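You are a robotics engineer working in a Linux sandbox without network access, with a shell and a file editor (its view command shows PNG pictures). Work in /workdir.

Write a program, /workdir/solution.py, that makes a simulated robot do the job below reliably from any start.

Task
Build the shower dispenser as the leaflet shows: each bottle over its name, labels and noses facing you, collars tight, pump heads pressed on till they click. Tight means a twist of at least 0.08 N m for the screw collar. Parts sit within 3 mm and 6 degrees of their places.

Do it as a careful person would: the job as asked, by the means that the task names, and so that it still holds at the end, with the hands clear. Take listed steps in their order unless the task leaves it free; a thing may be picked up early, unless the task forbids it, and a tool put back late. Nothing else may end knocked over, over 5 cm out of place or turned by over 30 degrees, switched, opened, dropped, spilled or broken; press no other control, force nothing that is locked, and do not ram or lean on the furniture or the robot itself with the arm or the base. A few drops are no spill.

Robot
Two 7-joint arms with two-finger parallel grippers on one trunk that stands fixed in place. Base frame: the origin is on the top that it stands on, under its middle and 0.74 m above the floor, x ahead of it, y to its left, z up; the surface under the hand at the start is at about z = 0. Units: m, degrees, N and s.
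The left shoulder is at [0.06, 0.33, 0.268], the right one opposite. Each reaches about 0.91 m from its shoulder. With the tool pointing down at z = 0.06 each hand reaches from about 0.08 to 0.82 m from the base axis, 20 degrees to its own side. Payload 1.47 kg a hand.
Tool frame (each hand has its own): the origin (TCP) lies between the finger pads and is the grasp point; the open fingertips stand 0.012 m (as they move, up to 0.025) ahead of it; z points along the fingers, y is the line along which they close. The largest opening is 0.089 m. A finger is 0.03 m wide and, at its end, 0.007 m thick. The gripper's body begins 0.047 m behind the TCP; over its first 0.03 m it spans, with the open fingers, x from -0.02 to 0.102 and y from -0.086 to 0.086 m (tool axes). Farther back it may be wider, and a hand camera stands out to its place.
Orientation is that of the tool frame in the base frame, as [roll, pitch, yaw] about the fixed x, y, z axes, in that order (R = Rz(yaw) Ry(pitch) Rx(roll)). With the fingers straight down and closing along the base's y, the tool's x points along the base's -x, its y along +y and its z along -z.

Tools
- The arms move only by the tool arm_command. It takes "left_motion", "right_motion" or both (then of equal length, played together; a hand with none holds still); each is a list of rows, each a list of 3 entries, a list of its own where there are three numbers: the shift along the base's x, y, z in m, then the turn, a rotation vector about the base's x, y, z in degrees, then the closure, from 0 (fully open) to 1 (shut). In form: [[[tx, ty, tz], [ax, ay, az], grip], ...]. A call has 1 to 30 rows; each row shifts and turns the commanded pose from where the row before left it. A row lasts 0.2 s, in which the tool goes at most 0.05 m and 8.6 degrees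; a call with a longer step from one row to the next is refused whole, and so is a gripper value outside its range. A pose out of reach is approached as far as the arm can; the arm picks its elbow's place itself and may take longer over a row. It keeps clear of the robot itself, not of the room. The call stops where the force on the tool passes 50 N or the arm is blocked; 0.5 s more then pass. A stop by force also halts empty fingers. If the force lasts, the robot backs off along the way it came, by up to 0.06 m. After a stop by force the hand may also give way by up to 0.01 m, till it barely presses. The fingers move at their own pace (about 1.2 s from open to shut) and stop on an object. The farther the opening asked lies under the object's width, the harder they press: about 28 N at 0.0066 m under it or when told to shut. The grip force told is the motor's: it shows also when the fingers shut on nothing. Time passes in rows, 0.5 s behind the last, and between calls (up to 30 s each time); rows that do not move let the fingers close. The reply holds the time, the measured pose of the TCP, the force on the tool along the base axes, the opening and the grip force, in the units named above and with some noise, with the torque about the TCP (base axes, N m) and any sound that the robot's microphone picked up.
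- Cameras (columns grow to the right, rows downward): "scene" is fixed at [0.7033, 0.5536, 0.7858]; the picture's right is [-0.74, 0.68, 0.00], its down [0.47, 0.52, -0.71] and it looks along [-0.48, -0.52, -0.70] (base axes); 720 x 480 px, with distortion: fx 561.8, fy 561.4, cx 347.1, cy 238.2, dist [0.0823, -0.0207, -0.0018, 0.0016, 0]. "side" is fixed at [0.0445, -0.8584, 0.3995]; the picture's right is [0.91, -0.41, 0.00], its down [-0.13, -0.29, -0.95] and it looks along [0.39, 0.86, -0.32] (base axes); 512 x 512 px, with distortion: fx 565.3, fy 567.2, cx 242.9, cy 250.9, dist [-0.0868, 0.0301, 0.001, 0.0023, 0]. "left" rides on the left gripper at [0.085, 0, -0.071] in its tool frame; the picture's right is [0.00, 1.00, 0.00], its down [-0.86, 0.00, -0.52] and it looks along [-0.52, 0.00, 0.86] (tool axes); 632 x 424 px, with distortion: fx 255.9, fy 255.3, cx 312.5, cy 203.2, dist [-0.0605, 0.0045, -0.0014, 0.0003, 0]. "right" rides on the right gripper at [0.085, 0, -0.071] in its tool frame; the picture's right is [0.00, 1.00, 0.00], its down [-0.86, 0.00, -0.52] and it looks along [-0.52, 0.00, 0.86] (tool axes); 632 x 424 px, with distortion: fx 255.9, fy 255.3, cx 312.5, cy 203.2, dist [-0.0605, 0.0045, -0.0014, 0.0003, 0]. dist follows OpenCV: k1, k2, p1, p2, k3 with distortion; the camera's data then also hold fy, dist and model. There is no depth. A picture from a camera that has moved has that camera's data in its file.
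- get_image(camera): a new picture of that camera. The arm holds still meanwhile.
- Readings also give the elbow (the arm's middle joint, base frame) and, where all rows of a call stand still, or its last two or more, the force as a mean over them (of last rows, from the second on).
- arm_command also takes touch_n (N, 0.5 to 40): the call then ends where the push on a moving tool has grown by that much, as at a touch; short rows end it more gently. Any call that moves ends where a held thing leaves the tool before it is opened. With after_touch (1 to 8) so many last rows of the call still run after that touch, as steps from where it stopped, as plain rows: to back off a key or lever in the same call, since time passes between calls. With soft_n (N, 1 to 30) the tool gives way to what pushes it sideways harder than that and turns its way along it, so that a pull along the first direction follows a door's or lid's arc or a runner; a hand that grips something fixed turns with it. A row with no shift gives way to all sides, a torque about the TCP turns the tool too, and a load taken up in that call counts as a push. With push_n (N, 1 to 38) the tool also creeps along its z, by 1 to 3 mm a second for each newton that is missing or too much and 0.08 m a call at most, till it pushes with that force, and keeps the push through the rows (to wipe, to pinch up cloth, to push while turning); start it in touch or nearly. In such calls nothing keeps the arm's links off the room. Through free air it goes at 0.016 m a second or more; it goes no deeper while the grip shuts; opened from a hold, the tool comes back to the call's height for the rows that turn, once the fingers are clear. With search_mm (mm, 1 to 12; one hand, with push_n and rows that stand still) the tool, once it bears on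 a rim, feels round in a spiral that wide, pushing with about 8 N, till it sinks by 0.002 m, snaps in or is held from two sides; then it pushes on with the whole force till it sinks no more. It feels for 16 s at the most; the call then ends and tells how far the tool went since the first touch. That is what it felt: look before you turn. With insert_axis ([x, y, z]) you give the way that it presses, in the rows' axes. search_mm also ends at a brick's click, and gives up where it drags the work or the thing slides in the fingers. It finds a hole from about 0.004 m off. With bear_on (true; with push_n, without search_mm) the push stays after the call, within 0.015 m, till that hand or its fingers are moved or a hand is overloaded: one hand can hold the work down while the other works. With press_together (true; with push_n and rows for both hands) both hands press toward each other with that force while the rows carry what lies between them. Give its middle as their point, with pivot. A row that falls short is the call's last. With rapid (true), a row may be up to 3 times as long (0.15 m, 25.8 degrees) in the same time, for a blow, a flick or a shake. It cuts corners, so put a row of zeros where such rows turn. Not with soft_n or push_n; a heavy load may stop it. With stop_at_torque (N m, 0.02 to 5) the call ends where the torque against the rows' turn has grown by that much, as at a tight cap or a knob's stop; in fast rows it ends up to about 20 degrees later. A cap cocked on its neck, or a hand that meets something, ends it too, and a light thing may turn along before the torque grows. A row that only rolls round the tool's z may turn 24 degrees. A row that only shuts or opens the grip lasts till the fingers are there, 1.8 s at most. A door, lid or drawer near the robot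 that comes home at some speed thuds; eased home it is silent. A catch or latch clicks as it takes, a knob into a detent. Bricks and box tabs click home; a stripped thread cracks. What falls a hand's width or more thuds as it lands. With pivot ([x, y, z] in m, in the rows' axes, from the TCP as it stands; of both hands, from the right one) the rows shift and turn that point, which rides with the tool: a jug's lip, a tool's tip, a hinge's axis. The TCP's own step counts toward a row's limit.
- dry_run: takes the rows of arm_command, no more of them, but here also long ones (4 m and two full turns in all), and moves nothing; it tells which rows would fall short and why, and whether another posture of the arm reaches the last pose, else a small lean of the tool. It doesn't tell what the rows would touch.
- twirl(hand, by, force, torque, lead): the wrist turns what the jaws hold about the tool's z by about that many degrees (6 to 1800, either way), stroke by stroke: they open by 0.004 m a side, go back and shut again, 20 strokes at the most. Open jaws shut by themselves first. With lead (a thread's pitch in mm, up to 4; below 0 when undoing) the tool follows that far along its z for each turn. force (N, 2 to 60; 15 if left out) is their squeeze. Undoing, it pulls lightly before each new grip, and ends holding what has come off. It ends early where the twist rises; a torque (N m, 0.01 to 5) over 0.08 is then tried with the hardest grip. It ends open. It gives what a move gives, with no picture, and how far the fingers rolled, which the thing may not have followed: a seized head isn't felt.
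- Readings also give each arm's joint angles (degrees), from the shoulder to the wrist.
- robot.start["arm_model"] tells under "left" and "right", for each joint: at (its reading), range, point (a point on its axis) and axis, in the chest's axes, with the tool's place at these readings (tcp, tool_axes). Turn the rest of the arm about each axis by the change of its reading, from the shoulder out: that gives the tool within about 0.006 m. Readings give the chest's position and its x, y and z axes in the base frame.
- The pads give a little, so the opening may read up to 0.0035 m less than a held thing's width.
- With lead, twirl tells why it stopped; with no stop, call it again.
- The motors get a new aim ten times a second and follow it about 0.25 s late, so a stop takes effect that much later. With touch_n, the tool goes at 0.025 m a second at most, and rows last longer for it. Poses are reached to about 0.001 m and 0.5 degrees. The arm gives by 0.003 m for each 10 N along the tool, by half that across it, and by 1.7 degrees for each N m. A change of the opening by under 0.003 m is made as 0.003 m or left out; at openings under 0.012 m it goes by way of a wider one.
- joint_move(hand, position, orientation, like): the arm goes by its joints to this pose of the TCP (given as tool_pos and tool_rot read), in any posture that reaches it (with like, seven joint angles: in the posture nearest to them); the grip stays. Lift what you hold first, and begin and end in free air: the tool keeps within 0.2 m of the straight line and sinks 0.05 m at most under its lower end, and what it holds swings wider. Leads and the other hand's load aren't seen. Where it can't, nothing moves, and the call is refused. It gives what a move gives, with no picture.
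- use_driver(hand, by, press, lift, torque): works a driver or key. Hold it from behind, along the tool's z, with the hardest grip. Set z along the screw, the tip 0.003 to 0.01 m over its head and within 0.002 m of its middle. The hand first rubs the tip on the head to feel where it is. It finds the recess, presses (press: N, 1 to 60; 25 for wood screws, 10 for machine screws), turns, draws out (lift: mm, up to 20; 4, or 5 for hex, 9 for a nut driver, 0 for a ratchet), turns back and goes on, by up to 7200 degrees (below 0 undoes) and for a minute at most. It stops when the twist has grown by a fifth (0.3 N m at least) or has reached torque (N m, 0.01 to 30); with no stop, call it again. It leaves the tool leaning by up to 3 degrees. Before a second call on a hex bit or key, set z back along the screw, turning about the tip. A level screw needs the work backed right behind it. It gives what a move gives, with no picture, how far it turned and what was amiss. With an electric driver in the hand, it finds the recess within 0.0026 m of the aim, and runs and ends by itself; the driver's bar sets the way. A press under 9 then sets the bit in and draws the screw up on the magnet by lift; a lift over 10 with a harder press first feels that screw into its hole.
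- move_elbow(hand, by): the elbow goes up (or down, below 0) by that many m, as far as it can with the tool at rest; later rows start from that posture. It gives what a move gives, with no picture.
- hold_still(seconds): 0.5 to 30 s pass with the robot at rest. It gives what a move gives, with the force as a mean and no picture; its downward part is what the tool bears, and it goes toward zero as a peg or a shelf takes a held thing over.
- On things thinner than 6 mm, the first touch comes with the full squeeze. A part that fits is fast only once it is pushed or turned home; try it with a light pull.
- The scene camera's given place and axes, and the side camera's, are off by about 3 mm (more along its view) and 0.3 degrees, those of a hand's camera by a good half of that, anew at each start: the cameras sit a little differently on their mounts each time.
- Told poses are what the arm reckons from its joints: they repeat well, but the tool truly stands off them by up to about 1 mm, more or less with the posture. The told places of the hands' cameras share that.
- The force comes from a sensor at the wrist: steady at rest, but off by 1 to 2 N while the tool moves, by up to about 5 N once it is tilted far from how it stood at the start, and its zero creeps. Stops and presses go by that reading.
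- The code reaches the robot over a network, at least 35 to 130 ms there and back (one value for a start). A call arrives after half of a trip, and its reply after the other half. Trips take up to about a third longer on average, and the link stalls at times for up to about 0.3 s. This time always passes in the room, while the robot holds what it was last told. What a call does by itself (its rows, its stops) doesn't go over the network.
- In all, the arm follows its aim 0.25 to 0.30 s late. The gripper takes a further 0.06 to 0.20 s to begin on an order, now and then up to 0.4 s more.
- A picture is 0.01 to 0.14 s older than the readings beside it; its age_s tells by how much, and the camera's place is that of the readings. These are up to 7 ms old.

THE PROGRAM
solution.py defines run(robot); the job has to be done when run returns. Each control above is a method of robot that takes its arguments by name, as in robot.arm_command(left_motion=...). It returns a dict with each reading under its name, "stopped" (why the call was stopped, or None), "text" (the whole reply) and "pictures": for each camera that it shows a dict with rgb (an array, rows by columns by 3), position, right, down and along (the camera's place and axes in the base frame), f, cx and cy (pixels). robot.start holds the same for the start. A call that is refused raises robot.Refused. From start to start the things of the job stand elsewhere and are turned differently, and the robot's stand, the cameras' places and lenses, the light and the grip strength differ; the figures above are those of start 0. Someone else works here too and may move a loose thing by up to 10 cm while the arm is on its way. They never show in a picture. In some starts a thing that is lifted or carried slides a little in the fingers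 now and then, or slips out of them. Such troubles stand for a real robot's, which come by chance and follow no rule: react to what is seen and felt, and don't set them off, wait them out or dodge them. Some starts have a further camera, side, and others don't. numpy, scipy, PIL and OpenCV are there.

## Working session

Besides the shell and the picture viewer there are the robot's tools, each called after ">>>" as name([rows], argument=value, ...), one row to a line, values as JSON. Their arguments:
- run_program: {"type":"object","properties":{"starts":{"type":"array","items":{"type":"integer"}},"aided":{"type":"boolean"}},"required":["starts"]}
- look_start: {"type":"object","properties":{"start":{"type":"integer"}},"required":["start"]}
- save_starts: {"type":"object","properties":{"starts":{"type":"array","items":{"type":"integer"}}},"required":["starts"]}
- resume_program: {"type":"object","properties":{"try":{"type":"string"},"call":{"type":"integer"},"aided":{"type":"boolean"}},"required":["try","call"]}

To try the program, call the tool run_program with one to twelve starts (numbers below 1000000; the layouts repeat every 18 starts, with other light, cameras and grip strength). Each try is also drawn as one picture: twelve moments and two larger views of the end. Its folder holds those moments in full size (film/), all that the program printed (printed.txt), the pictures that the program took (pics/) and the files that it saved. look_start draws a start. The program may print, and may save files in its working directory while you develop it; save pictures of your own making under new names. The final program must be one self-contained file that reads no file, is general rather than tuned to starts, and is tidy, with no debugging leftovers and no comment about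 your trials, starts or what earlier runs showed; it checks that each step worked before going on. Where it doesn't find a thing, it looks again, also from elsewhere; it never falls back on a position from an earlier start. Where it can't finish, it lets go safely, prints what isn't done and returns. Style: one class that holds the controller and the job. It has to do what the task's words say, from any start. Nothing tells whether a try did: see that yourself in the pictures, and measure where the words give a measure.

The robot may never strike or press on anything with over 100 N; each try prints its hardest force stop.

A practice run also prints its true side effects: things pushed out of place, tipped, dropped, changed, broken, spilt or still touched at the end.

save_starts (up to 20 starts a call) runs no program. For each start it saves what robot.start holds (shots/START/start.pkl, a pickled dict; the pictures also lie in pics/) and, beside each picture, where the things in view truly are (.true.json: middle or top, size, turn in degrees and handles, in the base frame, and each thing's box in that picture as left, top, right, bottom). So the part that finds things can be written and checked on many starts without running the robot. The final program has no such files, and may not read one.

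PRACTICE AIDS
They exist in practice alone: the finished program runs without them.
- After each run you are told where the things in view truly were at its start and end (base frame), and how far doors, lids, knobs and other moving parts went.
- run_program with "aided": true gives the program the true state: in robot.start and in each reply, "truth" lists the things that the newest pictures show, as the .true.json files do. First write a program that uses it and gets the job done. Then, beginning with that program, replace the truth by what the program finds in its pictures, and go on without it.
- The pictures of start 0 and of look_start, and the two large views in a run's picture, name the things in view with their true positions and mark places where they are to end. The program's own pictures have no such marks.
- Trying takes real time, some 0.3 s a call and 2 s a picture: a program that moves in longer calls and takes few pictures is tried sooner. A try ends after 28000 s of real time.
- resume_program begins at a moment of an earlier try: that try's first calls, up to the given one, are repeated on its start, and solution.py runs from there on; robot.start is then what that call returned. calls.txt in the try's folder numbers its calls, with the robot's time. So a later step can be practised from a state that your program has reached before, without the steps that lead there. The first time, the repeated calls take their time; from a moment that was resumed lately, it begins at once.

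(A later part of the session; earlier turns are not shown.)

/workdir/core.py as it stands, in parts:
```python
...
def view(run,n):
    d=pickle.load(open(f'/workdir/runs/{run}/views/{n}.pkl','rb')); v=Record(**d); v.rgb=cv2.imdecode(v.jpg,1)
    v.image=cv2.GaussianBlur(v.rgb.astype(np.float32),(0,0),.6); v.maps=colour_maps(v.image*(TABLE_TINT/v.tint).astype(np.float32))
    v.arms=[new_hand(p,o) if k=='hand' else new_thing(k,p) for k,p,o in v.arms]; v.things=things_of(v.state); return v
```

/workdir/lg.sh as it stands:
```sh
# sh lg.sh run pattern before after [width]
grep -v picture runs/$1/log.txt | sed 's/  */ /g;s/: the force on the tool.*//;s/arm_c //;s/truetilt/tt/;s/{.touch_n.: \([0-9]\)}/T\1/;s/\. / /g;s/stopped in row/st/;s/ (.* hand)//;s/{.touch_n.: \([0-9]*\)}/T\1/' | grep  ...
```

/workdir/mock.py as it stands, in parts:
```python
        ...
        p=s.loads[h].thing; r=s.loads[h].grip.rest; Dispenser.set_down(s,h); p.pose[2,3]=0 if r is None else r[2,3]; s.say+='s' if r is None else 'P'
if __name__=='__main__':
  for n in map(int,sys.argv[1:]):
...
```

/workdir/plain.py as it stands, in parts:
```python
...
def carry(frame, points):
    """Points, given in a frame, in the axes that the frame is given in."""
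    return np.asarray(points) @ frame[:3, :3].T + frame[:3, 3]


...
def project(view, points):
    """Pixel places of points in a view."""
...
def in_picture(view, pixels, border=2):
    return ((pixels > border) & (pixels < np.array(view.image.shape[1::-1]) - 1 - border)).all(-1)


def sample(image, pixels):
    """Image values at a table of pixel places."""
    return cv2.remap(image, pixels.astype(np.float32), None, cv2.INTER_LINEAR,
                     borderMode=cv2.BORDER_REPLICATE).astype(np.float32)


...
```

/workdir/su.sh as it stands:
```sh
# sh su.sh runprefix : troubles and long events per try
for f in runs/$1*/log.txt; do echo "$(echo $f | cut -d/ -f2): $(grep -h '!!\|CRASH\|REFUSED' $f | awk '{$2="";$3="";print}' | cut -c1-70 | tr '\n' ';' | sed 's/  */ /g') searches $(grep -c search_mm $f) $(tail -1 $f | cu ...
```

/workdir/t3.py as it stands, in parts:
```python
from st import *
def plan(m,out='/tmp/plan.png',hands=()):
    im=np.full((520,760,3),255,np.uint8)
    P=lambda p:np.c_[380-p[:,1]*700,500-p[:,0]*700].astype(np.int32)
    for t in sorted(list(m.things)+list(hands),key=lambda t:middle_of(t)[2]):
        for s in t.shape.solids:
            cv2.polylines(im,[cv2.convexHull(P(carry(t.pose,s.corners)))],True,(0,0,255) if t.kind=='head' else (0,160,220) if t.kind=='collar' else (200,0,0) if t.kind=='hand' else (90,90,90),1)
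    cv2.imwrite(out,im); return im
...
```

>>> run_program(starts=[40,42,44,45,46,47,48,50,51,53], aided=true)

```text
start 40: the program ran to its end; ended at 1430 s after 609 calls; force stops 0; side effects: none; picture: runs/016_start40/film.png
truly, at the start (base frame, m): slate holder middle [0.371, -0.07, 0.068], turned -77.0 degrees; square green bottle middle [0.377, 0.132, 0.076], turned 77.0 degrees; square cream bottle middle [0.457, 0.287, 0.023], turned -27.0 degrees; square brown bottle middle [0.442, 0.214, 0.068], turned 10.0 degrees; locking bar middle [0.265, 0.24, 0.02], turned -90.0 degrees; dip-tube pump middle [0.39, -0.275, 0.088], turned -90.0 degrees; dip-tube pump middle [0.39, -0.33, 0.088], turned -90.0 degrees; dip-tube pump middle [0.39, -0.385, 0.088], turned -90.0 degrees; screw collar middle [0.338, -0.245, 0.019], turned 77.0 degrees; pump head middle [0.265, -0.17, 0.011], turned 6.0 degrees; screw collar middle [0.32, -0.33, 0.019], turned -90.0 degrees; pump head middle [0.245, -0.351, 0.019], turned -117.0 degrees; screw collar middle [0.262, -0.436, 0.016], turned 163.0 degrees; pump head middle [0.17, -0.23, 0.011], turned -5.0 degrees; dispenser leaflet middle [0.571, -0.078, 0.133], turned -91.0 degrees; pump board middle [0.32, -0.33, 0.065], turned -90.0 degrees
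truly, at the end (base frame, m): slate holder middle [0.37, -0.054, 0.068], turned -90.0 degrees; square green bottle middle [0.371, 0.012, 0.082], turned -89.0 degrees; square cream bottle middle [0.37, -0.054, 0.082], turned -90.0 degrees; square brown bottle middle [0.369, -0.121, 0.082], turned -90.0 degrees; locking bar middle [0.37, -0.055, 0.125], turned -91.0 degrees; dip-tube pump middle [0.37, 0.012, 0.107], turned -40.0 degrees; dip-tube pump middle [0.37, -0.055, 0.107], turned 88.0 degrees; dip-tube pump middle [0.369, -0.12, 0.107], turned 94.0 degrees; screw collar middle [0.371, 0.012, 0.143], turned 111.0 degrees; pump head middle [0.355, 0.012, 0.184], turned -90.0 degrees; screw collar middle [0.37, -0.054, 0.143], turned -136.0 degrees; pump head middle [0.355, -0.055, 0.184], turned -90.0 degrees; screw collar middle [0.369, -0.121, 0.143], turned -105.0 degrees; pump head middle [0.354, -0.119, 0.184], turned -92.0 degrees; pump board middle [0.32, -0.33, 0.065], turned -90.0 degrees
The dispenser is built.

start 42: the program ran to its end; ended at 1442 s after 633 calls; force stops 0; side effects: none; picture: runs/016_start42/film.png
truly, at the start (base frame, m): slate holder middle [0.348, -0.059, 0.068], turned -11.0 degrees; square green bottle middle [0.382, 0.271, 0.076], turned -178.0 degrees; square cream bottle middle [0.483, 0.326, 0.068], turned 161.0 degrees; square brown bottle middle [0.514, 0.222, 0.023], turned -96.0 degrees; locking bar middle [0.315, 0.24, 0.02], turned -90.0 degrees; dip-tube pump middle [0.44, -0.275, 0.088], turned -90.0 degrees; dip-tube pump middle [0.44, -0.33, 0.088], turned -90.0 degrees; dip-tube pump middle [0.44, -0.385, 0.088], turned -90.0 degrees; screw collar middle [0.325, -0.223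, 0.016], turned 40.0 degrees; pump head middle [0.302, -0.275, 0.019], turned -90.0 degrees; screw collar middle [0.37, -0.33, 0.019], turned -90.0 degrees; pump head middle [0.221, -0.344, 0.011], turned 15.0 degrees; screw collar middle [0.392, -0.432, 0.017], turned 128.0 degrees; pump head middle [0.289, -0.395, 0.019], turned -177.0 degrees; dispenser leaflet middle [0.609, -0.076, 0.133], turned -92.0 degrees; pump board middle [0.37, -0.33, 0.065], turned -90.0 degrees
truly, at the end (base frame, m): slate holder middle [0.401, -0.047, 0.068], turned -90.0 degrees; square green bottle middle [0.401, 0.02, 0.082], turned -90.0 degrees; square cream bottle middle [0.401, -0.047, 0.082], turned -91.0 degrees; square brown bottle middle [0.401, -0.114, 0.082], turned -90.0 degrees; locking bar middle [0.401, -0.047, 0.125], turned -90.0 degrees; dip-tube pump middle [0.401, 0.019, 0.107], turned -157.0 degrees; dip-tube pump middle [0.401, -0.047, 0.107], turned 24.0 degrees; dip-tube pump middle [0.401, -0.114, 0.107], turned 27.0 degrees; screw collar middle [0.401, -0.114, 0.143], turned 126.0 degrees; pump head middle [0.385, 0.019, 0.184], turned -90.0 degrees; screw collar middle [0.401, 0.02, 0.143], turned -101.0 degrees; pump head middle [0.386, -0.113, 0.184], turned -91.0 degrees; screw collar middle [0.401, -0.047, 0.143], turned 57.0 degrees; pump head middle [0.385, -0.047, 0.184], turned -91.0 degrees; pump board middle [0.37, -0.33, 0.065], turned -90.0 degrees
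Trouble: the right hand didn't get hold of a collar.
The dispenser is built.

start 44: the program ran to its end; ended at 1798 s after 785 calls; force stops 0; side effects: none; picture: runs/016_start44/film.png
truly, at the start (base frame, m): slate holder middle [0.352, -0.039, 0.068], turned -153.0 degrees; square green bottle middle [0.495, 0.213, 0.068], turned 55.0 degrees; square cream bottle middle [0.368, 0.17, 0.076], turned -148.0 degrees; square brown bottle middle [0.489, 0.312, 0.068], turned 111.0 degrees; locking bar middle [0.3, 0.234, 0.02], turned -95.0 degrees; dip-tube pump middle [0.44, -0.275, 0.088], turned -90.0 degrees; dip-tube pump middle [0.44, -0.33, 0.088], turned -90.0 degrees; dip-tube pump middle [0.44, -0.385, 0.088], turned -90.0 degrees; screw collar middle [0.374, -0.259, 0.019], turned 93.0 degrees; pump head middle [0.302, -0.275, 0.019], turned -90.0 degrees; screw collar middle [0.37, -0.33, 0.019], turned -90.0 degrees; pump head middle [0.306, -0.344, 0.019], turned 73.0 degrees; screw collar middle [0.385, -0.422, 0.019], turned -118.0 degrees; pump head middle [0.31, -0.408, 0.02], turned 162.0 degrees; pump board middle [0.37, -0.33, 0.065], turned -90.0 degrees; yellow t-shirt middle [0.606, -0.492, 0.031], its own corners (two of the hem, then the upper outer ends) [[0.574, -0.503, 0.009], [0.6, -0.51, 0.001], [0.664, -0.578, 0.001], [0.579, -0.392, 0.002]], the middle of its top edge [0.649, -0.475, 0.002], 22% lying open
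truly, at the end (base frame, m): slate holder middle [0.336, -0.052, 0.068], turned -89.0 degrees; square green bottle middle [0.336, 0.014, 0.082], turned -90.0 degrees; square cream bottle middle [0.336, -0.052, 0.082], turned -89.0 degrees; square brown bottle middle [0.337, -0.118, 0.082], turned -89.0 degrees; locking bar middle [0.336, -0.052, 0.125], turned -89.0 degrees; dip-tube pump middle [0.337, 0.014, 0.107], turned -176.0 degrees; dip-tube pump middle [0.336, -0.053, 0.107], turned -32.0 degrees; dip-tube pump middle [0.337, -0.118, 0.107], turned 98.0 degrees; screw collar middle [0.336, 0.014, 0.143], turned -118.0 degrees; pump head middle [0.321, -0.118, 0.184], turned -89.0 degrees; screw collar middle [0.337, -0.118, 0.143], turned -43.0 degrees; pump head middle [0.32, -0.053, 0.185], turned -90.0 degrees; screw collar middle [0.336, -0.052, 0.143], turned -138.0 degrees; pump head middle [0.321, 0.014, 0.184], turned -89.0 degrees
Trouble: a collar doesn't go into its place.
Trouble: the right hand didn't get hold of a collar.
Trouble: the right hand didn't get hold of a head.
Trouble: the right hand didn't get hold of a head.
The dispenser is built.

start 45: the program ran to its end; ended at 670 s after 247 calls; force stops 5, the hardest at 61 N; side effects: none; picture: runs/016_start45/film.png
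truly, at the start (base frame, m): slate holder middle [0.35, -0.001, 0.068], turned -169.0 degrees; square green bottle middle [0.486, 0.242, 0.068], turned -113.0 degrees; square cream bottle middle [0.411, 0.147, 0.076], turned 34.0 degrees; square brown bottle middle [0.413, 0.33, 0.076], turned 102.0 degrees; locking bar middle [0.315, 0.24, 0.02], turned -90.0 degrees; dip-tube pump middle [0.44, -0.275, 0.088], turned -90.0 degrees; dip-tube pump middle [0.44, -0.33, 0.088], turned -90.0 degrees; dip-tube pump middle [0.44, -0.385, 0.088], turned -90.0 degrees; screw collar middle [0.37, -0.275, 0.019], turned -90.0 degrees; pump head middle [0.302, -0.275, 0.019], turned -90.0 degrees; screw collar middle [0.342, -0.379, 0.019], turned -114.0 degrees; pump head middle [0.302, -0.33, 0.019], turned -90.0 degrees; screw collar middle [0.276, -0.408, 0.019], turned -63.0 degrees; pump head middle [0.285, -0.21, 0.01], turned 167.0 degrees; pump board middle [0.37, -0.33, 0.065], turned -90.0 degrees; yellow t-shirt middle [0.606, -0.491, 0.031], its own corners (two of the hem, then the upper outer ends) [[0.574, -0.503, 0.009], [0.6, -0.51, 0.001], [0.664, -0.578, 0.001], [0.579, -0.392, 0.002]], the middle of its top edge [0.65, -0.475, 0.002], 22% lying open
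truly, at the end (base frame, m): slate holder middle [0.273, -0.011, 0.068], turned -168.0 degrees; square green bottle middle [0.486, 0.242, 0.068], turned -113.0 degrees; square cream bottle middle [0.411, 0.147, 0.076], turned 34.0 degrees; square brown bottle middle [0.413, 0.33, 0.076], turned 102.0 degrees; locking bar middle [0.315, 0.24, 0.02], turned -90.0 degrees; dip-tube pump middle [0.44, -0.275, 0.088], turned -90.0 degrees; dip-tube pump middle [0.44, -0.33, 0.088], turned -90.0 degrees; dip-tube pump middle [0.44, -0.385, 0.088], turned -90.0 degrees; screw collar middle [0.37, -0.275, 0.019], turned -90.0 degrees; pump head middle [0.302, -0.275, 0.019], turned -90.0 degrees; screw collar middle [0.342, -0.379, 0.019], turned -114.0 degrees; pump head middle [0.302, -0.33, 0.019], turned -90.0 degrees; screw collar middle [0.276, -0.408, 0.019], turned -63.0 degrees; pump head middle [0.285, -0.21, 0.01], turned 167.0 degrees; pump board middle [0.37, -0.33, 0.065], turned -90.0 degrees
Trouble: the holder isn't where it was.
Trouble: the left arm was stopped: stopped in row 9 (left hand): the force on the tool passed its limit at 60 N (the readings are from after the stop); the commanded pose is now the measured one.
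Trouble: the left arm was stopped: stopped in row 9 (left hand): the force on the tool passed its limit at 61 N (the readings are from after the stop); the commanded pose is now the measured one.
Trouble: the holder isn't where it was.
Trouble: the left arm was stopped: stopped in row 8 (left hand): the force on the tool passed its limit at 58 N (the readings are from after the stop); the commanded pose is now the measured one.
Trouble: the left arm was stopped: stopped in row 9 (left hand): the force on the tool passed its limit at 59 N (the readings are from after the stop); the commanded pose is now the measured one.
Trouble: the holder isn't where it was.
Trouble: the left arm was stopped: stopped in row 9 (left hand): the force on the tool passed its limit at 59 N (the readings are from after the stop); the commanded pose is now the measured one.
Not fitted: bottle, bottle, bottle, bar, pump, pump, pump, collar, collar, collar, head, head, head.

start 46: the program ran to its end; ended at 875 s after 396 calls; force stops 1, the hardest at 50 N; side effects: ds bottle green on the floor; picture: runs/016_start46/film.png
truly, at the start (base frame, m): slate holder middle [0.29, -0.109, 0.068], turned -91.0 degrees; square green bottle middle [0.475, 0.165, 0.023], turned 117.0 degrees; square cream bottle middle [0.36, 0.267, 0.076], turned -92.0 degrees; square brown bottle middle [0.485, 0.234, 0.023], turned -69.0 degrees; locking bar middle [0.272, 0.185, 0.02], turned -92.0 degrees; dip-tube pump middle [0.39, -0.325, 0.088], turned -90.0 degrees; dip-tube pump middle [0.39, -0.38, 0.088], turned -90.0 degrees; dip-tube pump middle [0.39, -0.435, 0.088], turned -90.0 degrees; screw collar middle [0.326, -0.286, 0.019], turned -27.0 degrees; pump head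 middle [0.274, -0.289, 0.011], turned 5.0 degrees; screw collar middle [0.212, -0.322, 0.017], turned -107.0 degrees; pump head middle [0.252, -0.38, 0.019], turned -90.0 degrees; screw collar middle [0.315, -0.487, 0.016], turned 70.0 degrees; pump head middle [0.251, -0.451, 0.019], turned -93.0 degrees; dispenser leaflet middle [0.558, -0.125, 0.133], turned -90.0 degrees; pump board middle [0.32, -0.38, 0.065], turned -90.0 degrees
truly, at the end (base frame, m): slate holder middle [0.357, -0.092, 0.068], turned -90.0 degrees; square green bottle middle [0.332, 0.815, -0.717], turned -158.0 degrees; square cream bottle middle [0.357, -0.092, 0.082], turned -90.0 degrees; square brown bottle middle [0.357, -0.158, 0.082], turned -90.0 degrees; locking bar middle [0.272, 0.185, 0.02], turned -92.0 degrees; dip-tube pump middle [0.39, -0.325, 0.088], turned -90.0 degrees; dip-tube pump middle [0.39, -0.38, 0.088], turned -90.0 degrees; dip-tube pump middle [0.39, -0.435, 0.088], turned -90.0 degrees; screw collar middle [0.326, -0.286, 0.019], turned -27.0 degrees; pump head middle [0.274, -0.289, 0.011], turned 5.0 degrees; screw collar middle [0.212, -0.322, 0.017], turned -107.0 degrees; pump head middle [0.252, -0.38, 0.019], turned -90.0 degrees; screw collar middle [0.315, -0.487, 0.016], turned 70.0 degrees; pump head middle [0.251, -0.451, 0.019], turned -93.0 degrees; pump board middle [0.32, -0.38, 0.065], turned -90.0 degrees
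Trouble: the right arm was stopped: stopped in row 11 (right hand): the force on the tool passed its limit at 50 N (the readings are from after the stop); the commanded pose is now the measured one.
Trouble: the holder isn't where it was.
Trouble: a green isn't where it seemed to be.
Trouble: there is no loose green or cream or brown.
Trouble: there is no loose green or cream or brown.
Trouble: there is no loose green or cream or brown.
Trouble: there is no loose green or cream or brown.
Trouble: there is no loose green or cream or brown.
Trouble: there is no loose green or cream or brown.
Trouble: there is no loose green or cream or brown.
Not fitted: bottle, bar, pump, pump, pump, collar, collar, collar, head, head, head.

start 47: the program ran to its end; ended at 1552 s after 665 calls; force stops 0; side effects: none; picture: runs/016_start47/film.png
truly, at the start (base frame, m): slate holder middle [0.235, 0.104, 0.068], turned -100.0 degrees; square green bottle middle [0.372, 0.194, 0.023], turned 158.0 degrees; square cream bottle middle [0.36, 0.421, 0.073], turned 135.0 degrees; square brown bottle middle [0.374, 0.34, 0.068], turned 165.0 degrees; locking bar middle [0.215, 0.39, 0.02], turned -90.0 degrees; dip-tube pump middle [0.34, -0.125, 0.088], turned -90.0 degrees; dip-tube pump middle [0.34, -0.18, 0.088], turned -90.0 degrees; dip-tube pump middle [0.34, -0.235, 0.088], turned -90.0 degrees; screw collar middle [0.291, -0.129, 0.019], turned -29.0 degrees; pump head middle [0.197, -0.077, 0.019], turned -144.0 degrees; screw collar middle [0.362, -0.288, 0.016], turned -93.0 degrees; pump head middle [0.149, -0.151, 0.011], turned -78.0 degrees; screw collar middle [0.272, -0.264, 0.019], turned 31.0 degrees; pump head middle [0.189,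 -0.265, 0.019], turned -41.0 degrees; dispenser leaflet middle [0.513, 0.083, 0.133], turned -89.0 degrees; pump board middle [0.27, -0.18, 0.065], turned -90.0 degrees
truly, at the end (base frame, m): slate holder middle [0.26, 0.09, 0.068], turned -90.0 degrees; square green bottle middle [0.261, 0.156, 0.082], turned -90.0 degrees; square cream bottle middle [0.26, 0.09, 0.082], turned -89.0 degrees; square brown bottle middle [0.259, 0.024, 0.082], turned -90.0 degrees; locking bar middle [0.26, 0.089, 0.125], turned -90.0 degrees; dip-tube pump middle [0.261, 0.156, 0.107], turned -4.0 degrees; dip-tube pump middle [0.259, 0.09, 0.107], turned -5.0 degrees; dip-tube pump middle [0.26, 0.024, 0.107], turned -176.0 degrees; screw collar middle [0.261, 0.156, 0.143], turned -27.0 degrees; pump head middle [0.245, 0.156, 0.184], turned -91.0 degrees; screw collar middle [0.259, 0.024, 0.143], turned 164.0 degrees; pump head middle [0.28, -0.068, 0.011], turned 82.0 degrees; screw collar middle [0.26, 0.09, 0.143], turned 87.0 degrees; pump head middle [0.189, -0.265, 0.019], turned -40.0 degrees; bottle board middle [0.26, 0.39, 0.008], turned -90.0 degrees
Trouble: the head slipped out of the right hand.
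Trouble: no camera gets a close view of the head.
Trouble: no camera gets a close view of the head.
Trouble: no camera gets a close view of the head.
Trouble: no camera gets a close view of the head.
Trouble: no camera gets a close view of the head.
Trouble: no camera gets a close view of the head.
Trouble: no camera gets a close view of the head.
Not fitted: head, head.

start 48: the program ran to its end; ended at 1297 s after 556 calls; force stops 0; side effects: none; picture: runs/016_start48/film.png
truly, at the start (base frame, m): slate holder middle [0.354, -0.097, 0.068], turned 37.0 degrees; square green bottle middle [0.469, 0.083, 0.068], turned 176.0 degrees; square cream bottle middle [0.386, 0.256, 0.076], turned 16.0 degrees; square brown bottle middle [0.369, 0.159, 0.076], turned 96.0 degrees; locking bar middle [0.301, 0.18, 0.02], turned -86.0 degrees; dip-tube pump middle [0.44, -0.325, 0.088], turned -90.0 degrees; dip-tube pump middle [0.44, -0.38, 0.088], turned -90.0 degrees; dip-tube pump middle [0.44, -0.435, 0.088], turned -90.0 degrees; screw collar middle [0.366, -0.247, 0.011], turned 91.0 degrees; pump head middle [0.375, -0.314, 0.019], turned -148.0 degrees; screw collar middle [0.37, -0.38, 0.019], turned -90.0 degrees; pump head middle [0.262, -0.313, 0.011], turned 177.0 degrees; screw collar middle [0.387, -0.464, 0.019], turned -58.0 degrees; pump head middle [0.301, -0.533, 0.011], turned -86.0 degrees; dispenser leaflet middle [0.617, -0.121, 0.133], turned -89.0 degrees; pump board middle [0.37, -0.38, 0.065], turned -90.0 degrees
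truly, at the end (base frame, m): slate holder middle [0.218, -0.067, 0.068], turned -91.0 degrees; square green bottle middle [0.219, -0.002, 0.082], turned -90.0 degrees; square cream bottle middle [0.218, -0.067, 0.082], turned -90.0 degrees; square brown bottle middle [0.217, -0.134, 0.082], turned -90.0 degrees; locking bar middle [0.218, -0.067, 0.125], turned -90.0 degrees; dip-tube pump middle [0.218, -0.001, 0.107], turned 133.0 degrees; dip-tube pump middle [0.218, -0.067, 0.107], turned 30.0 degrees; dip-tube pump middle [0.217, -0.134, 0.107], turned 13.0 degrees; screw collar middle [0.219, -0.002, 0.143], turned 159.0 degrees; pump head middle [0.203, -0.067, 0.184], turned -90.0 degrees; screw collar middle [0.218, -0.067, 0.143], turned -92.0 degrees; pump head middle [0.202, -0.001, 0.184], turned -91.0 degrees; screw collar middle [0.217, -0.134, 0.143], turned -62.0 degrees; pump head middle [0.202, -0.134, 0.184], turned -91.0 degrees; pump board middle [0.369, -0.38, 0.065], turned -90.0 degrees
The dispenser is built.

start 50: the program ran to its end; ended at 1498 s after 647 calls; force stops 0; side effects: none; picture: runs/016_start50/film.png
truly, at the start (base frame, m): slate holder middle [0.361, -0.016, 0.068], turned 172.0 degrees; square green bottle middle [0.507, 0.246, 0.062], turned 89.0 degrees; square cream bottle middle [0.49, 0.426, 0.068], turned -25.0 degrees; square brown bottle middle [0.507, 0.358, 0.023], turned 25.0 degrees; locking bar middle [0.313, 0.33, 0.02], turned -90.0 degrees; dip-tube pump middle [0.44, -0.175, 0.088], turned -90.0 degrees; dip-tube pump middle [0.44, -0.23, 0.088], turned -90.0 degrees; dip-tube pump middle [0.44, -0.285, 0.088], turned -90.0 degrees; screw collar middle [0.391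, -0.157, 0.019], turned 19.0 degrees; pump head middle [0.302, -0.175, 0.019], turned -90.0 degrees; screw collar middle [0.37, -0.23, 0.019], turned -90.0 degrees; pump head middle [0.291, -0.23, 0.019], turned 19.0 degrees; screw collar middle [0.379, -0.29, 0.019], turned 100.0 degrees; pump head middle [0.303, -0.322, 0.019], turned 98.0 degrees; pump board middle [0.37, -0.23, 0.065], turned -90.0 degrees; dispenser leaflet middle [0.605, 0.04, 0.133], turned -90.0 degrees
truly, at the end (base frame, m): slate holder middle [0.347, 0.06, 0.068], turned -90.0 degrees; square green bottle middle [0.347, 0.126, 0.082], turned -90.0 degrees; square cream bottle middle [0.348, 0.061, 0.082], turned -89.0 degrees; square brown bottle middle [0.347, -0.005, 0.082], turned -90.0 degrees; locking bar middle [0.347, 0.06, 0.125], turned -90.0 degrees; dip-tube pump middle [0.348, 0.126, 0.107], turned -23.0 degrees; dip-tube pump middle [0.348, 0.06, 0.107], turned 10.0 degrees; dip-tube pump middle [0.347, -0.005, 0.107], turned 137.0 degrees; screw collar middle [0.347, 0.126, 0.143], turned 20.0 degrees; pump head middle [0.332, 0.126, 0.185], turned -89.0 degrees; screw collar middle [0.348, 0.061, 0.143], turned -78.0 degrees; pump head middle [0.332, 0.06, 0.184], turned -89.0 degrees; screw collar middle [0.347, -0.005, 0.143], turned 139.0 degrees; pump head middle [0.331, -0.006, 0.185], turned -90.0 degrees
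The dispenser is built.

start 51: the program ran to its end; ended at 1669 s after 747 calls; force stops 0; side effects: none; picture: runs/016_start51/film.png
truly, at the start (base frame, m): slate holder middle [0.242, 0.046, 0.068], turned -89.0 degrees; square green bottle middle [0.379, 0.314, 0.068], turned 17.0 degrees; square cream bottle middle [0.385, 0.402, 0.068], turned 48.0 degrees; square brown bottle middle [0.326, 0.218, 0.076], turned 90.0 degrees; locking bar middle [0.215, 0.34, 0.02], turned -90.0 degrees; dip-tube pump middle [0.34, -0.175, 0.088], turned -90.0 degrees; dip-tube pump middle [0.34, -0.23, 0.088], turned -90.0 degrees; dip-tube pump middle [0.34, -0.285, 0.088], turned -90.0 degrees; screw collar middle [0.294, -0.142, 0.019], turned 157.0 degrees; pump head middle [0.201, -0.139, 0.019], turned -145.0 degrees; screw collar middle [0.376, -0.329, 0.016], turned 94.0 degrees; pump head middle [0.363, -0.125, 0.011], turned -98.0 degrees; screw collar middle [0.208, -0.253, 0.019], turned -102.0 degrees; pump head middle [0.228, -0.308, 0.019], turned -171.0 degrees; dispenser leaflet middle [0.511, 0.027, 0.133], turned -91.0 degrees; pump board middle [0.27, -0.23, 0.065], turned -90.0 degrees
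truly, at the end (base frame, m): slate holder middle [0.242, 0.046, 0.068], turned -89.0 degrees; square green bottle middle [0.24, 0.112, 0.082], turned -89.0 degrees; square cream bottle middle [0.242, 0.046, 0.082], turned -89.0 degrees; square brown bottle middle [0.243, -0.019, 0.082], turned -89.0 degrees; locking bar middle [0.242, 0.046, 0.125], turned -89.0 degrees; dip-tube pump middle [0.24, 0.112, 0.107], turned 1.0 degrees; dip-tube pump middle [0.241, 0.046, 0.107], turned -8.0 degrees; dip-tube pump middle [0.242, -0.019, 0.107], turned -1.0 degrees; screw collar middle [0.242, 0.046, 0.143], turned 47.0 degrees; pump head middle [0.201, -0.14, 0.019], turned -145.0 degrees; screw collar middle [0.376, -0.329, 0.016], turned 95.0 degrees; pump head middle [0.345, -0.127, 0.01], turned -71.0 degrees; screw collar middle [0.24, 0.112, 0.143], turned -175.0 degrees; pump head middle [0.228, -0.308, 0.019], turned -171.0 degrees; bottle board middle [0.26, 0.34, 0.008], turned -90.0 degrees
Trouble: the right hand didn't get hold of a head.
Trouble: the right hand didn't get hold of a head.
Trouble: the collar isn't where it was.
Trouble: the collar isn't where it was.
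Trouble: the collar isn't where it was.
Trouble: the collar isn't where it was.
Trouble: the collar isn't where it was.
Trouble: the collar isn't where it was.
Trouble: the collar isn't where it was.
Trouble: the collar isn't where it was.
Trouble: the collar isn't where it was.
Not fitted: collar, head, head, head.

start 53: the program ran to its end; ended at 1314 s after 565 calls; force stops 0; side effects: none; picture: runs/016_start53/film.png
truly, at the start (base frame, m): slate holder middle [0.376, -0.01, 0.068], turned -63.0 degrees; square green bottle middle [0.487, 0.312, 0.068], turned -93.0 degrees; square cream bottle middle [0.43, 0.197, 0.076], turned -50.0 degrees; square brown bottle middle [0.389, 0.314, 0.076], turned 119.0 degrees; locking bar middle [0.315, 0.29, 0.02], turned -90.0 degrees; dip-tube pump middle [0.44, -0.225, 0.088], turned -90.0 degrees; dip-tube pump middle [0.44, -0.28, 0.088], turned -90.0 degrees; dip-tube pump middle [0.44, -0.335, 0.088], turned -90.0 degrees; screw collar middle [0.37, -0.225, 0.019], turned -90.0 degrees; pump head middle [0.307, -0.192, 0.019], turned -103.0 degrees; screw collar middle [0.37, -0.28, 0.019], turned -90.0 degrees; pump head middle [0.281, -0.266, 0.019], turned 111.0 degrees; screw collar middle [0.381, -0.382, 0.017], turned -113.0 degrees; pump head middle [0.299, -0.431, 0.011], turned -87.0 degrees; pump board middle [0.37, -0.28, 0.065], turned -90.0 degrees; dispenser leaflet middle [0.597, -0.044, 0.133], turned -88.0 degrees
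truly, at the end (base frame, m): slate holder middle [0.411, -0.009, 0.068], turned -90.0 degrees; square green bottle middle [0.412, 0.058, 0.082], turned -90.0 degrees; square cream bottle middle [0.411, -0.008, 0.082], turned -89.0 degrees; square brown bottle middle [0.412, -0.075, 0.082], turned -90.0 degrees; locking bar middle [0.411, -0.009, 0.125], turned -90.0 degrees; dip-tube pump middle [0.411, 0.057, 0.107], turned -34.0 degrees; dip-tube pump middle [0.411, -0.009, 0.107], turned 28.0 degrees; dip-tube pump middle [0.411, -0.075, 0.107], turned 97.0 degrees; screw collar middle [0.412, 0.058, 0.143], turned -133.0 degrees; pump head middle [0.395, 0.057, 0.184], turned -90.0 degrees; screw collar middle [0.411, -0.008, 0.143], turned -82.0 degrees; pump head middle [0.396, -0.009, 0.184], turned -91.0 degrees; screw collar middle [0.412, -0.075, 0.143], turned -20.0 degrees; pump head middle [0.396, -0.075, 0.184], turned -90.0 degrees
The dispenser is built.
```

```bash
cd /workdir
sh lg.sh 016_start45 'was stopped' 14 0 150 1 | cut -c1-150; echo; sh lg.sh 016_start46 'was stopped' 12 0 150 1
```

```text
 64 172  joint r p [ 280.4 -420.8 360.2] F [ 0.4 -0.1 0 ] o 88.7 
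 66 175  joint r p [ 190.3 -560.3 360.3] F [ 0.6 -0.2 0.4] o 88.7 
 66 175 > find_things
 66 175 < find_things cpu3 left [-0.3 0.5 4.3] [-0.9 0.4 0.8] right [0.9 1.4 0.5] [-0.7 0.6 -0.1]
 66 175 > make_room
 66 175 > slide_holder
 66 175 < holder_grip cpu0 left 18 of 18 end [412.8 -58 ]
 67 208  joint l p [337.4 1.8 172.5] F [ 0.3 0.1 -0.2] o 88.7 
 68 209  l p [337.8 2 172.8] F [ 0.3 0.2 -0.2] o 88.7 
 69 209 < measure d [ 0.2 0.1 -0 ] [ 0 0 -0.] q0.25 holder [338.1 2.1 67.5] y-168.3 t0.0 q0.39 ERR [65.1 13.1 -0.5] dy-0.3 tt 0
 70 210  l p [337.8 1.9 163.5] F [-0.1 -0.1 -0.1] o 88.7 
 71 212  l p [359.9 5 128.5] F [-0.2 0.5 -2.4] o 89.1 st 9
 72 213  l p [360.9 3.5 130.8] F [-0.3 0.3 -0.3] o 88.7 stops so far: 1, the hardest at 60 N
 73 217  l p [361 3.4 261.5] F [-0.1 0 -0.3] o 88.7 stops so far: 1, the hardest at 60 N
 73 217 !! slide_holder the left arm was stopped: st 9

 44 114 < holder_grip cpu0 right 6 of 6 end [349.5 -93.2]
 45 142  r p [ 234.2 -281.8 180.4] F [-0.1 -0.4 0.1] o 88.8 
 46 145  joint r p [ 289.4 -108.6 173.5] F [-0.3 -0.5 0 ] o 88.8 
 47 146  r p [ 289.4 -108.6 173.5] F [-0.1 -0.5 0.1] o 88.8 
 48 146 < measure d [-0.4 -0 -0 ] [ 0 -0 -0.1] q0.50 holder [ 289 -108.2 67.5] y-90.9 t0.0 q0.40 ERR [-1 0.8 -0.5] dy0.1 tt 0
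 49 147  r p [ 289.1 -108 162.5] F [ 0.4 -0.1 1 ] o 88.8 
 50 149  r p [ 289.6 -108 63.6] F [ 0.3 -0.2 0.4] o 88.8 
 51 153  r T5 p [ 289.8 -108 33.3] F [ 0.3 -0.4 0 ] o 88.8 
 52 155  r p [ 289.2 -108.7 33.3] F [ 1.2 -3 1.8] o 84.0 
 53 158  r p [ 317.7 -110.5 28.5] F [ 2.3 -2 0.1] o 84.0 st 11
 54 160  r p [ 317.6 -110.4 28.6] F [-0.3 -0.3 -0.2] o 88.8 stops so far: 1, the hardest at 50 N
 55 163  r p [ 315.7 -110.2 158.6] F [-0.1 -0.4 0.5] o 88.8 stops so far: 1, the hardest at 50 N
 55 163 !! slide_holder the right arm was stopped: st 11
```

```bash
cd /workdir && sh lg.sh 016_start46 'set_down' 9 16 140 1 | grep -v "joint . p" | cut -c1-140; sh su.sh 016_start46
```

```text
 167 438 < way_to_grip cpu1 way(left fin=False open=0.070 cost=12.3 dir=[ 0 10 0.])
 167 438 > take green [474.6 165.3 22.6] y-62.9 t90.0 q0.58 way(left fin=False open=0.070 cost=12.3 dir=[ 0 10 0.])
 168 442  l p [432.9 158.8 123.5] F [0.1 0.4 0.3] o 69.9 stops so far: 1, the hardest at 50 N
 170 443 < measure d [-0.6 -0.5 -0.1] [ 0 -0 0.2] q0.58 green [473.9 165.1 22.5] y-62.7 t90.0 q0.58 ERR [-1.1 0.1 -0.5] dy-179.7 tt 90
 171 444  l p [430.2 141.2 96 ] F [0 0.7 0.2] o 69.9 stops so far: 1, the hardest at 50 N
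 172 451  l T5 p [430.7 140.9 36.3] F [0.2 0.6 0.4] o 69.9 stops so far: 1, the hardest at 50 N
 173 453  l p [430.6 140.8 36.4] F [-0.1 0.6 1.3] o 46.4 stops so far: 1, the hardest at 50 N
 174 454  l p [430.1 141.1 47.7] F [ 0.2 0.5 -0.1] o 46.4 stops so far: 1, the hardest at 50 N
 174 454 > set_down left
 175 456  l p [430.9 141.1 129 ] F [0.2 0.5 0 ] o 46.4 stops so far: 1, the hardest at 50 N
 177 458 < check_load q0.51 d [-0.1 0.3 0 ] [-0 0.1 -0.2] green [356.7 536.7 62.6] y-32.7 t90.2 q0.58 ERR [-0.3 -0.3 -1.4] dy-179.7 tt 90
 178 460  l p [329.9 494.7 62.5] F [-0.1 0.3 0.2] o 46.4 stops so far: 1, the hardest at 50 N
 179 464  l T4 p [330.4 494.9 36.3] F [-0.1 0.4 0.9] o 46.4 st 15
 180 465  l p [330.3 494.9 36.3] F [0.2 0.5 0.6] o 56.4 heard: thud, thud, thud, thud | stops so far: 1, the hardest at 50 N
 181 468  l p [331.1 494.3 106.7] F [0.2 0.3 0.3] o 56.4 stops so far: 1, the hardest at 50 N
 181 468 > study brown [484.5 234.4 21.9] y-68.0 t89.0 q0.52
 182 471  l p [330.3 493.8 330 ] F [0 0.5 0.3] o 56.4 stops so far: 1, the hardest at 50 N
 183 473  l p [330.3 493.8 330 ] F [0.1 0.5 0.2] o 88.8 stops so far: 1, the hardest at 50 N
 189 482 < study cpu2 brown [484 234.1 22.7] y-68.3 t89.2 q0.52 ERR [-1 0.1 -0.3] dy0.7 tt 90 
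 189 482 < way_to_grip cpu0 way(left fin=False open=0.070 cost=7.4 dir=[ 0 8.2 -5.7])
 189 482 > take brown [484 234.1 22.7] y-68.3 t89.2 q0.52 way(left fin=False open=0.070 cost=7.4 dir=[ 0 8.2 -5.7])
016_start46: 55 slide_holder the right arm was stopped: stopped in row 11 (right ;82 slide_holder the holder isn't where it was;241 study a green isn't where it seemed to be;264 do_step there is no loose green or cream or brown;286 do_step there is no loose green or cream or brown;308 do_step there is no loose green or cream or brown;330 do_step there is no loose green or cream or brown;352 do_step there is no loose green or cream or brown;374 do_step there is no loose green or cream or brown;396 do_step there is no loose green or cream or brown; searches 0  396   875 END real 1632 cpu 313
```

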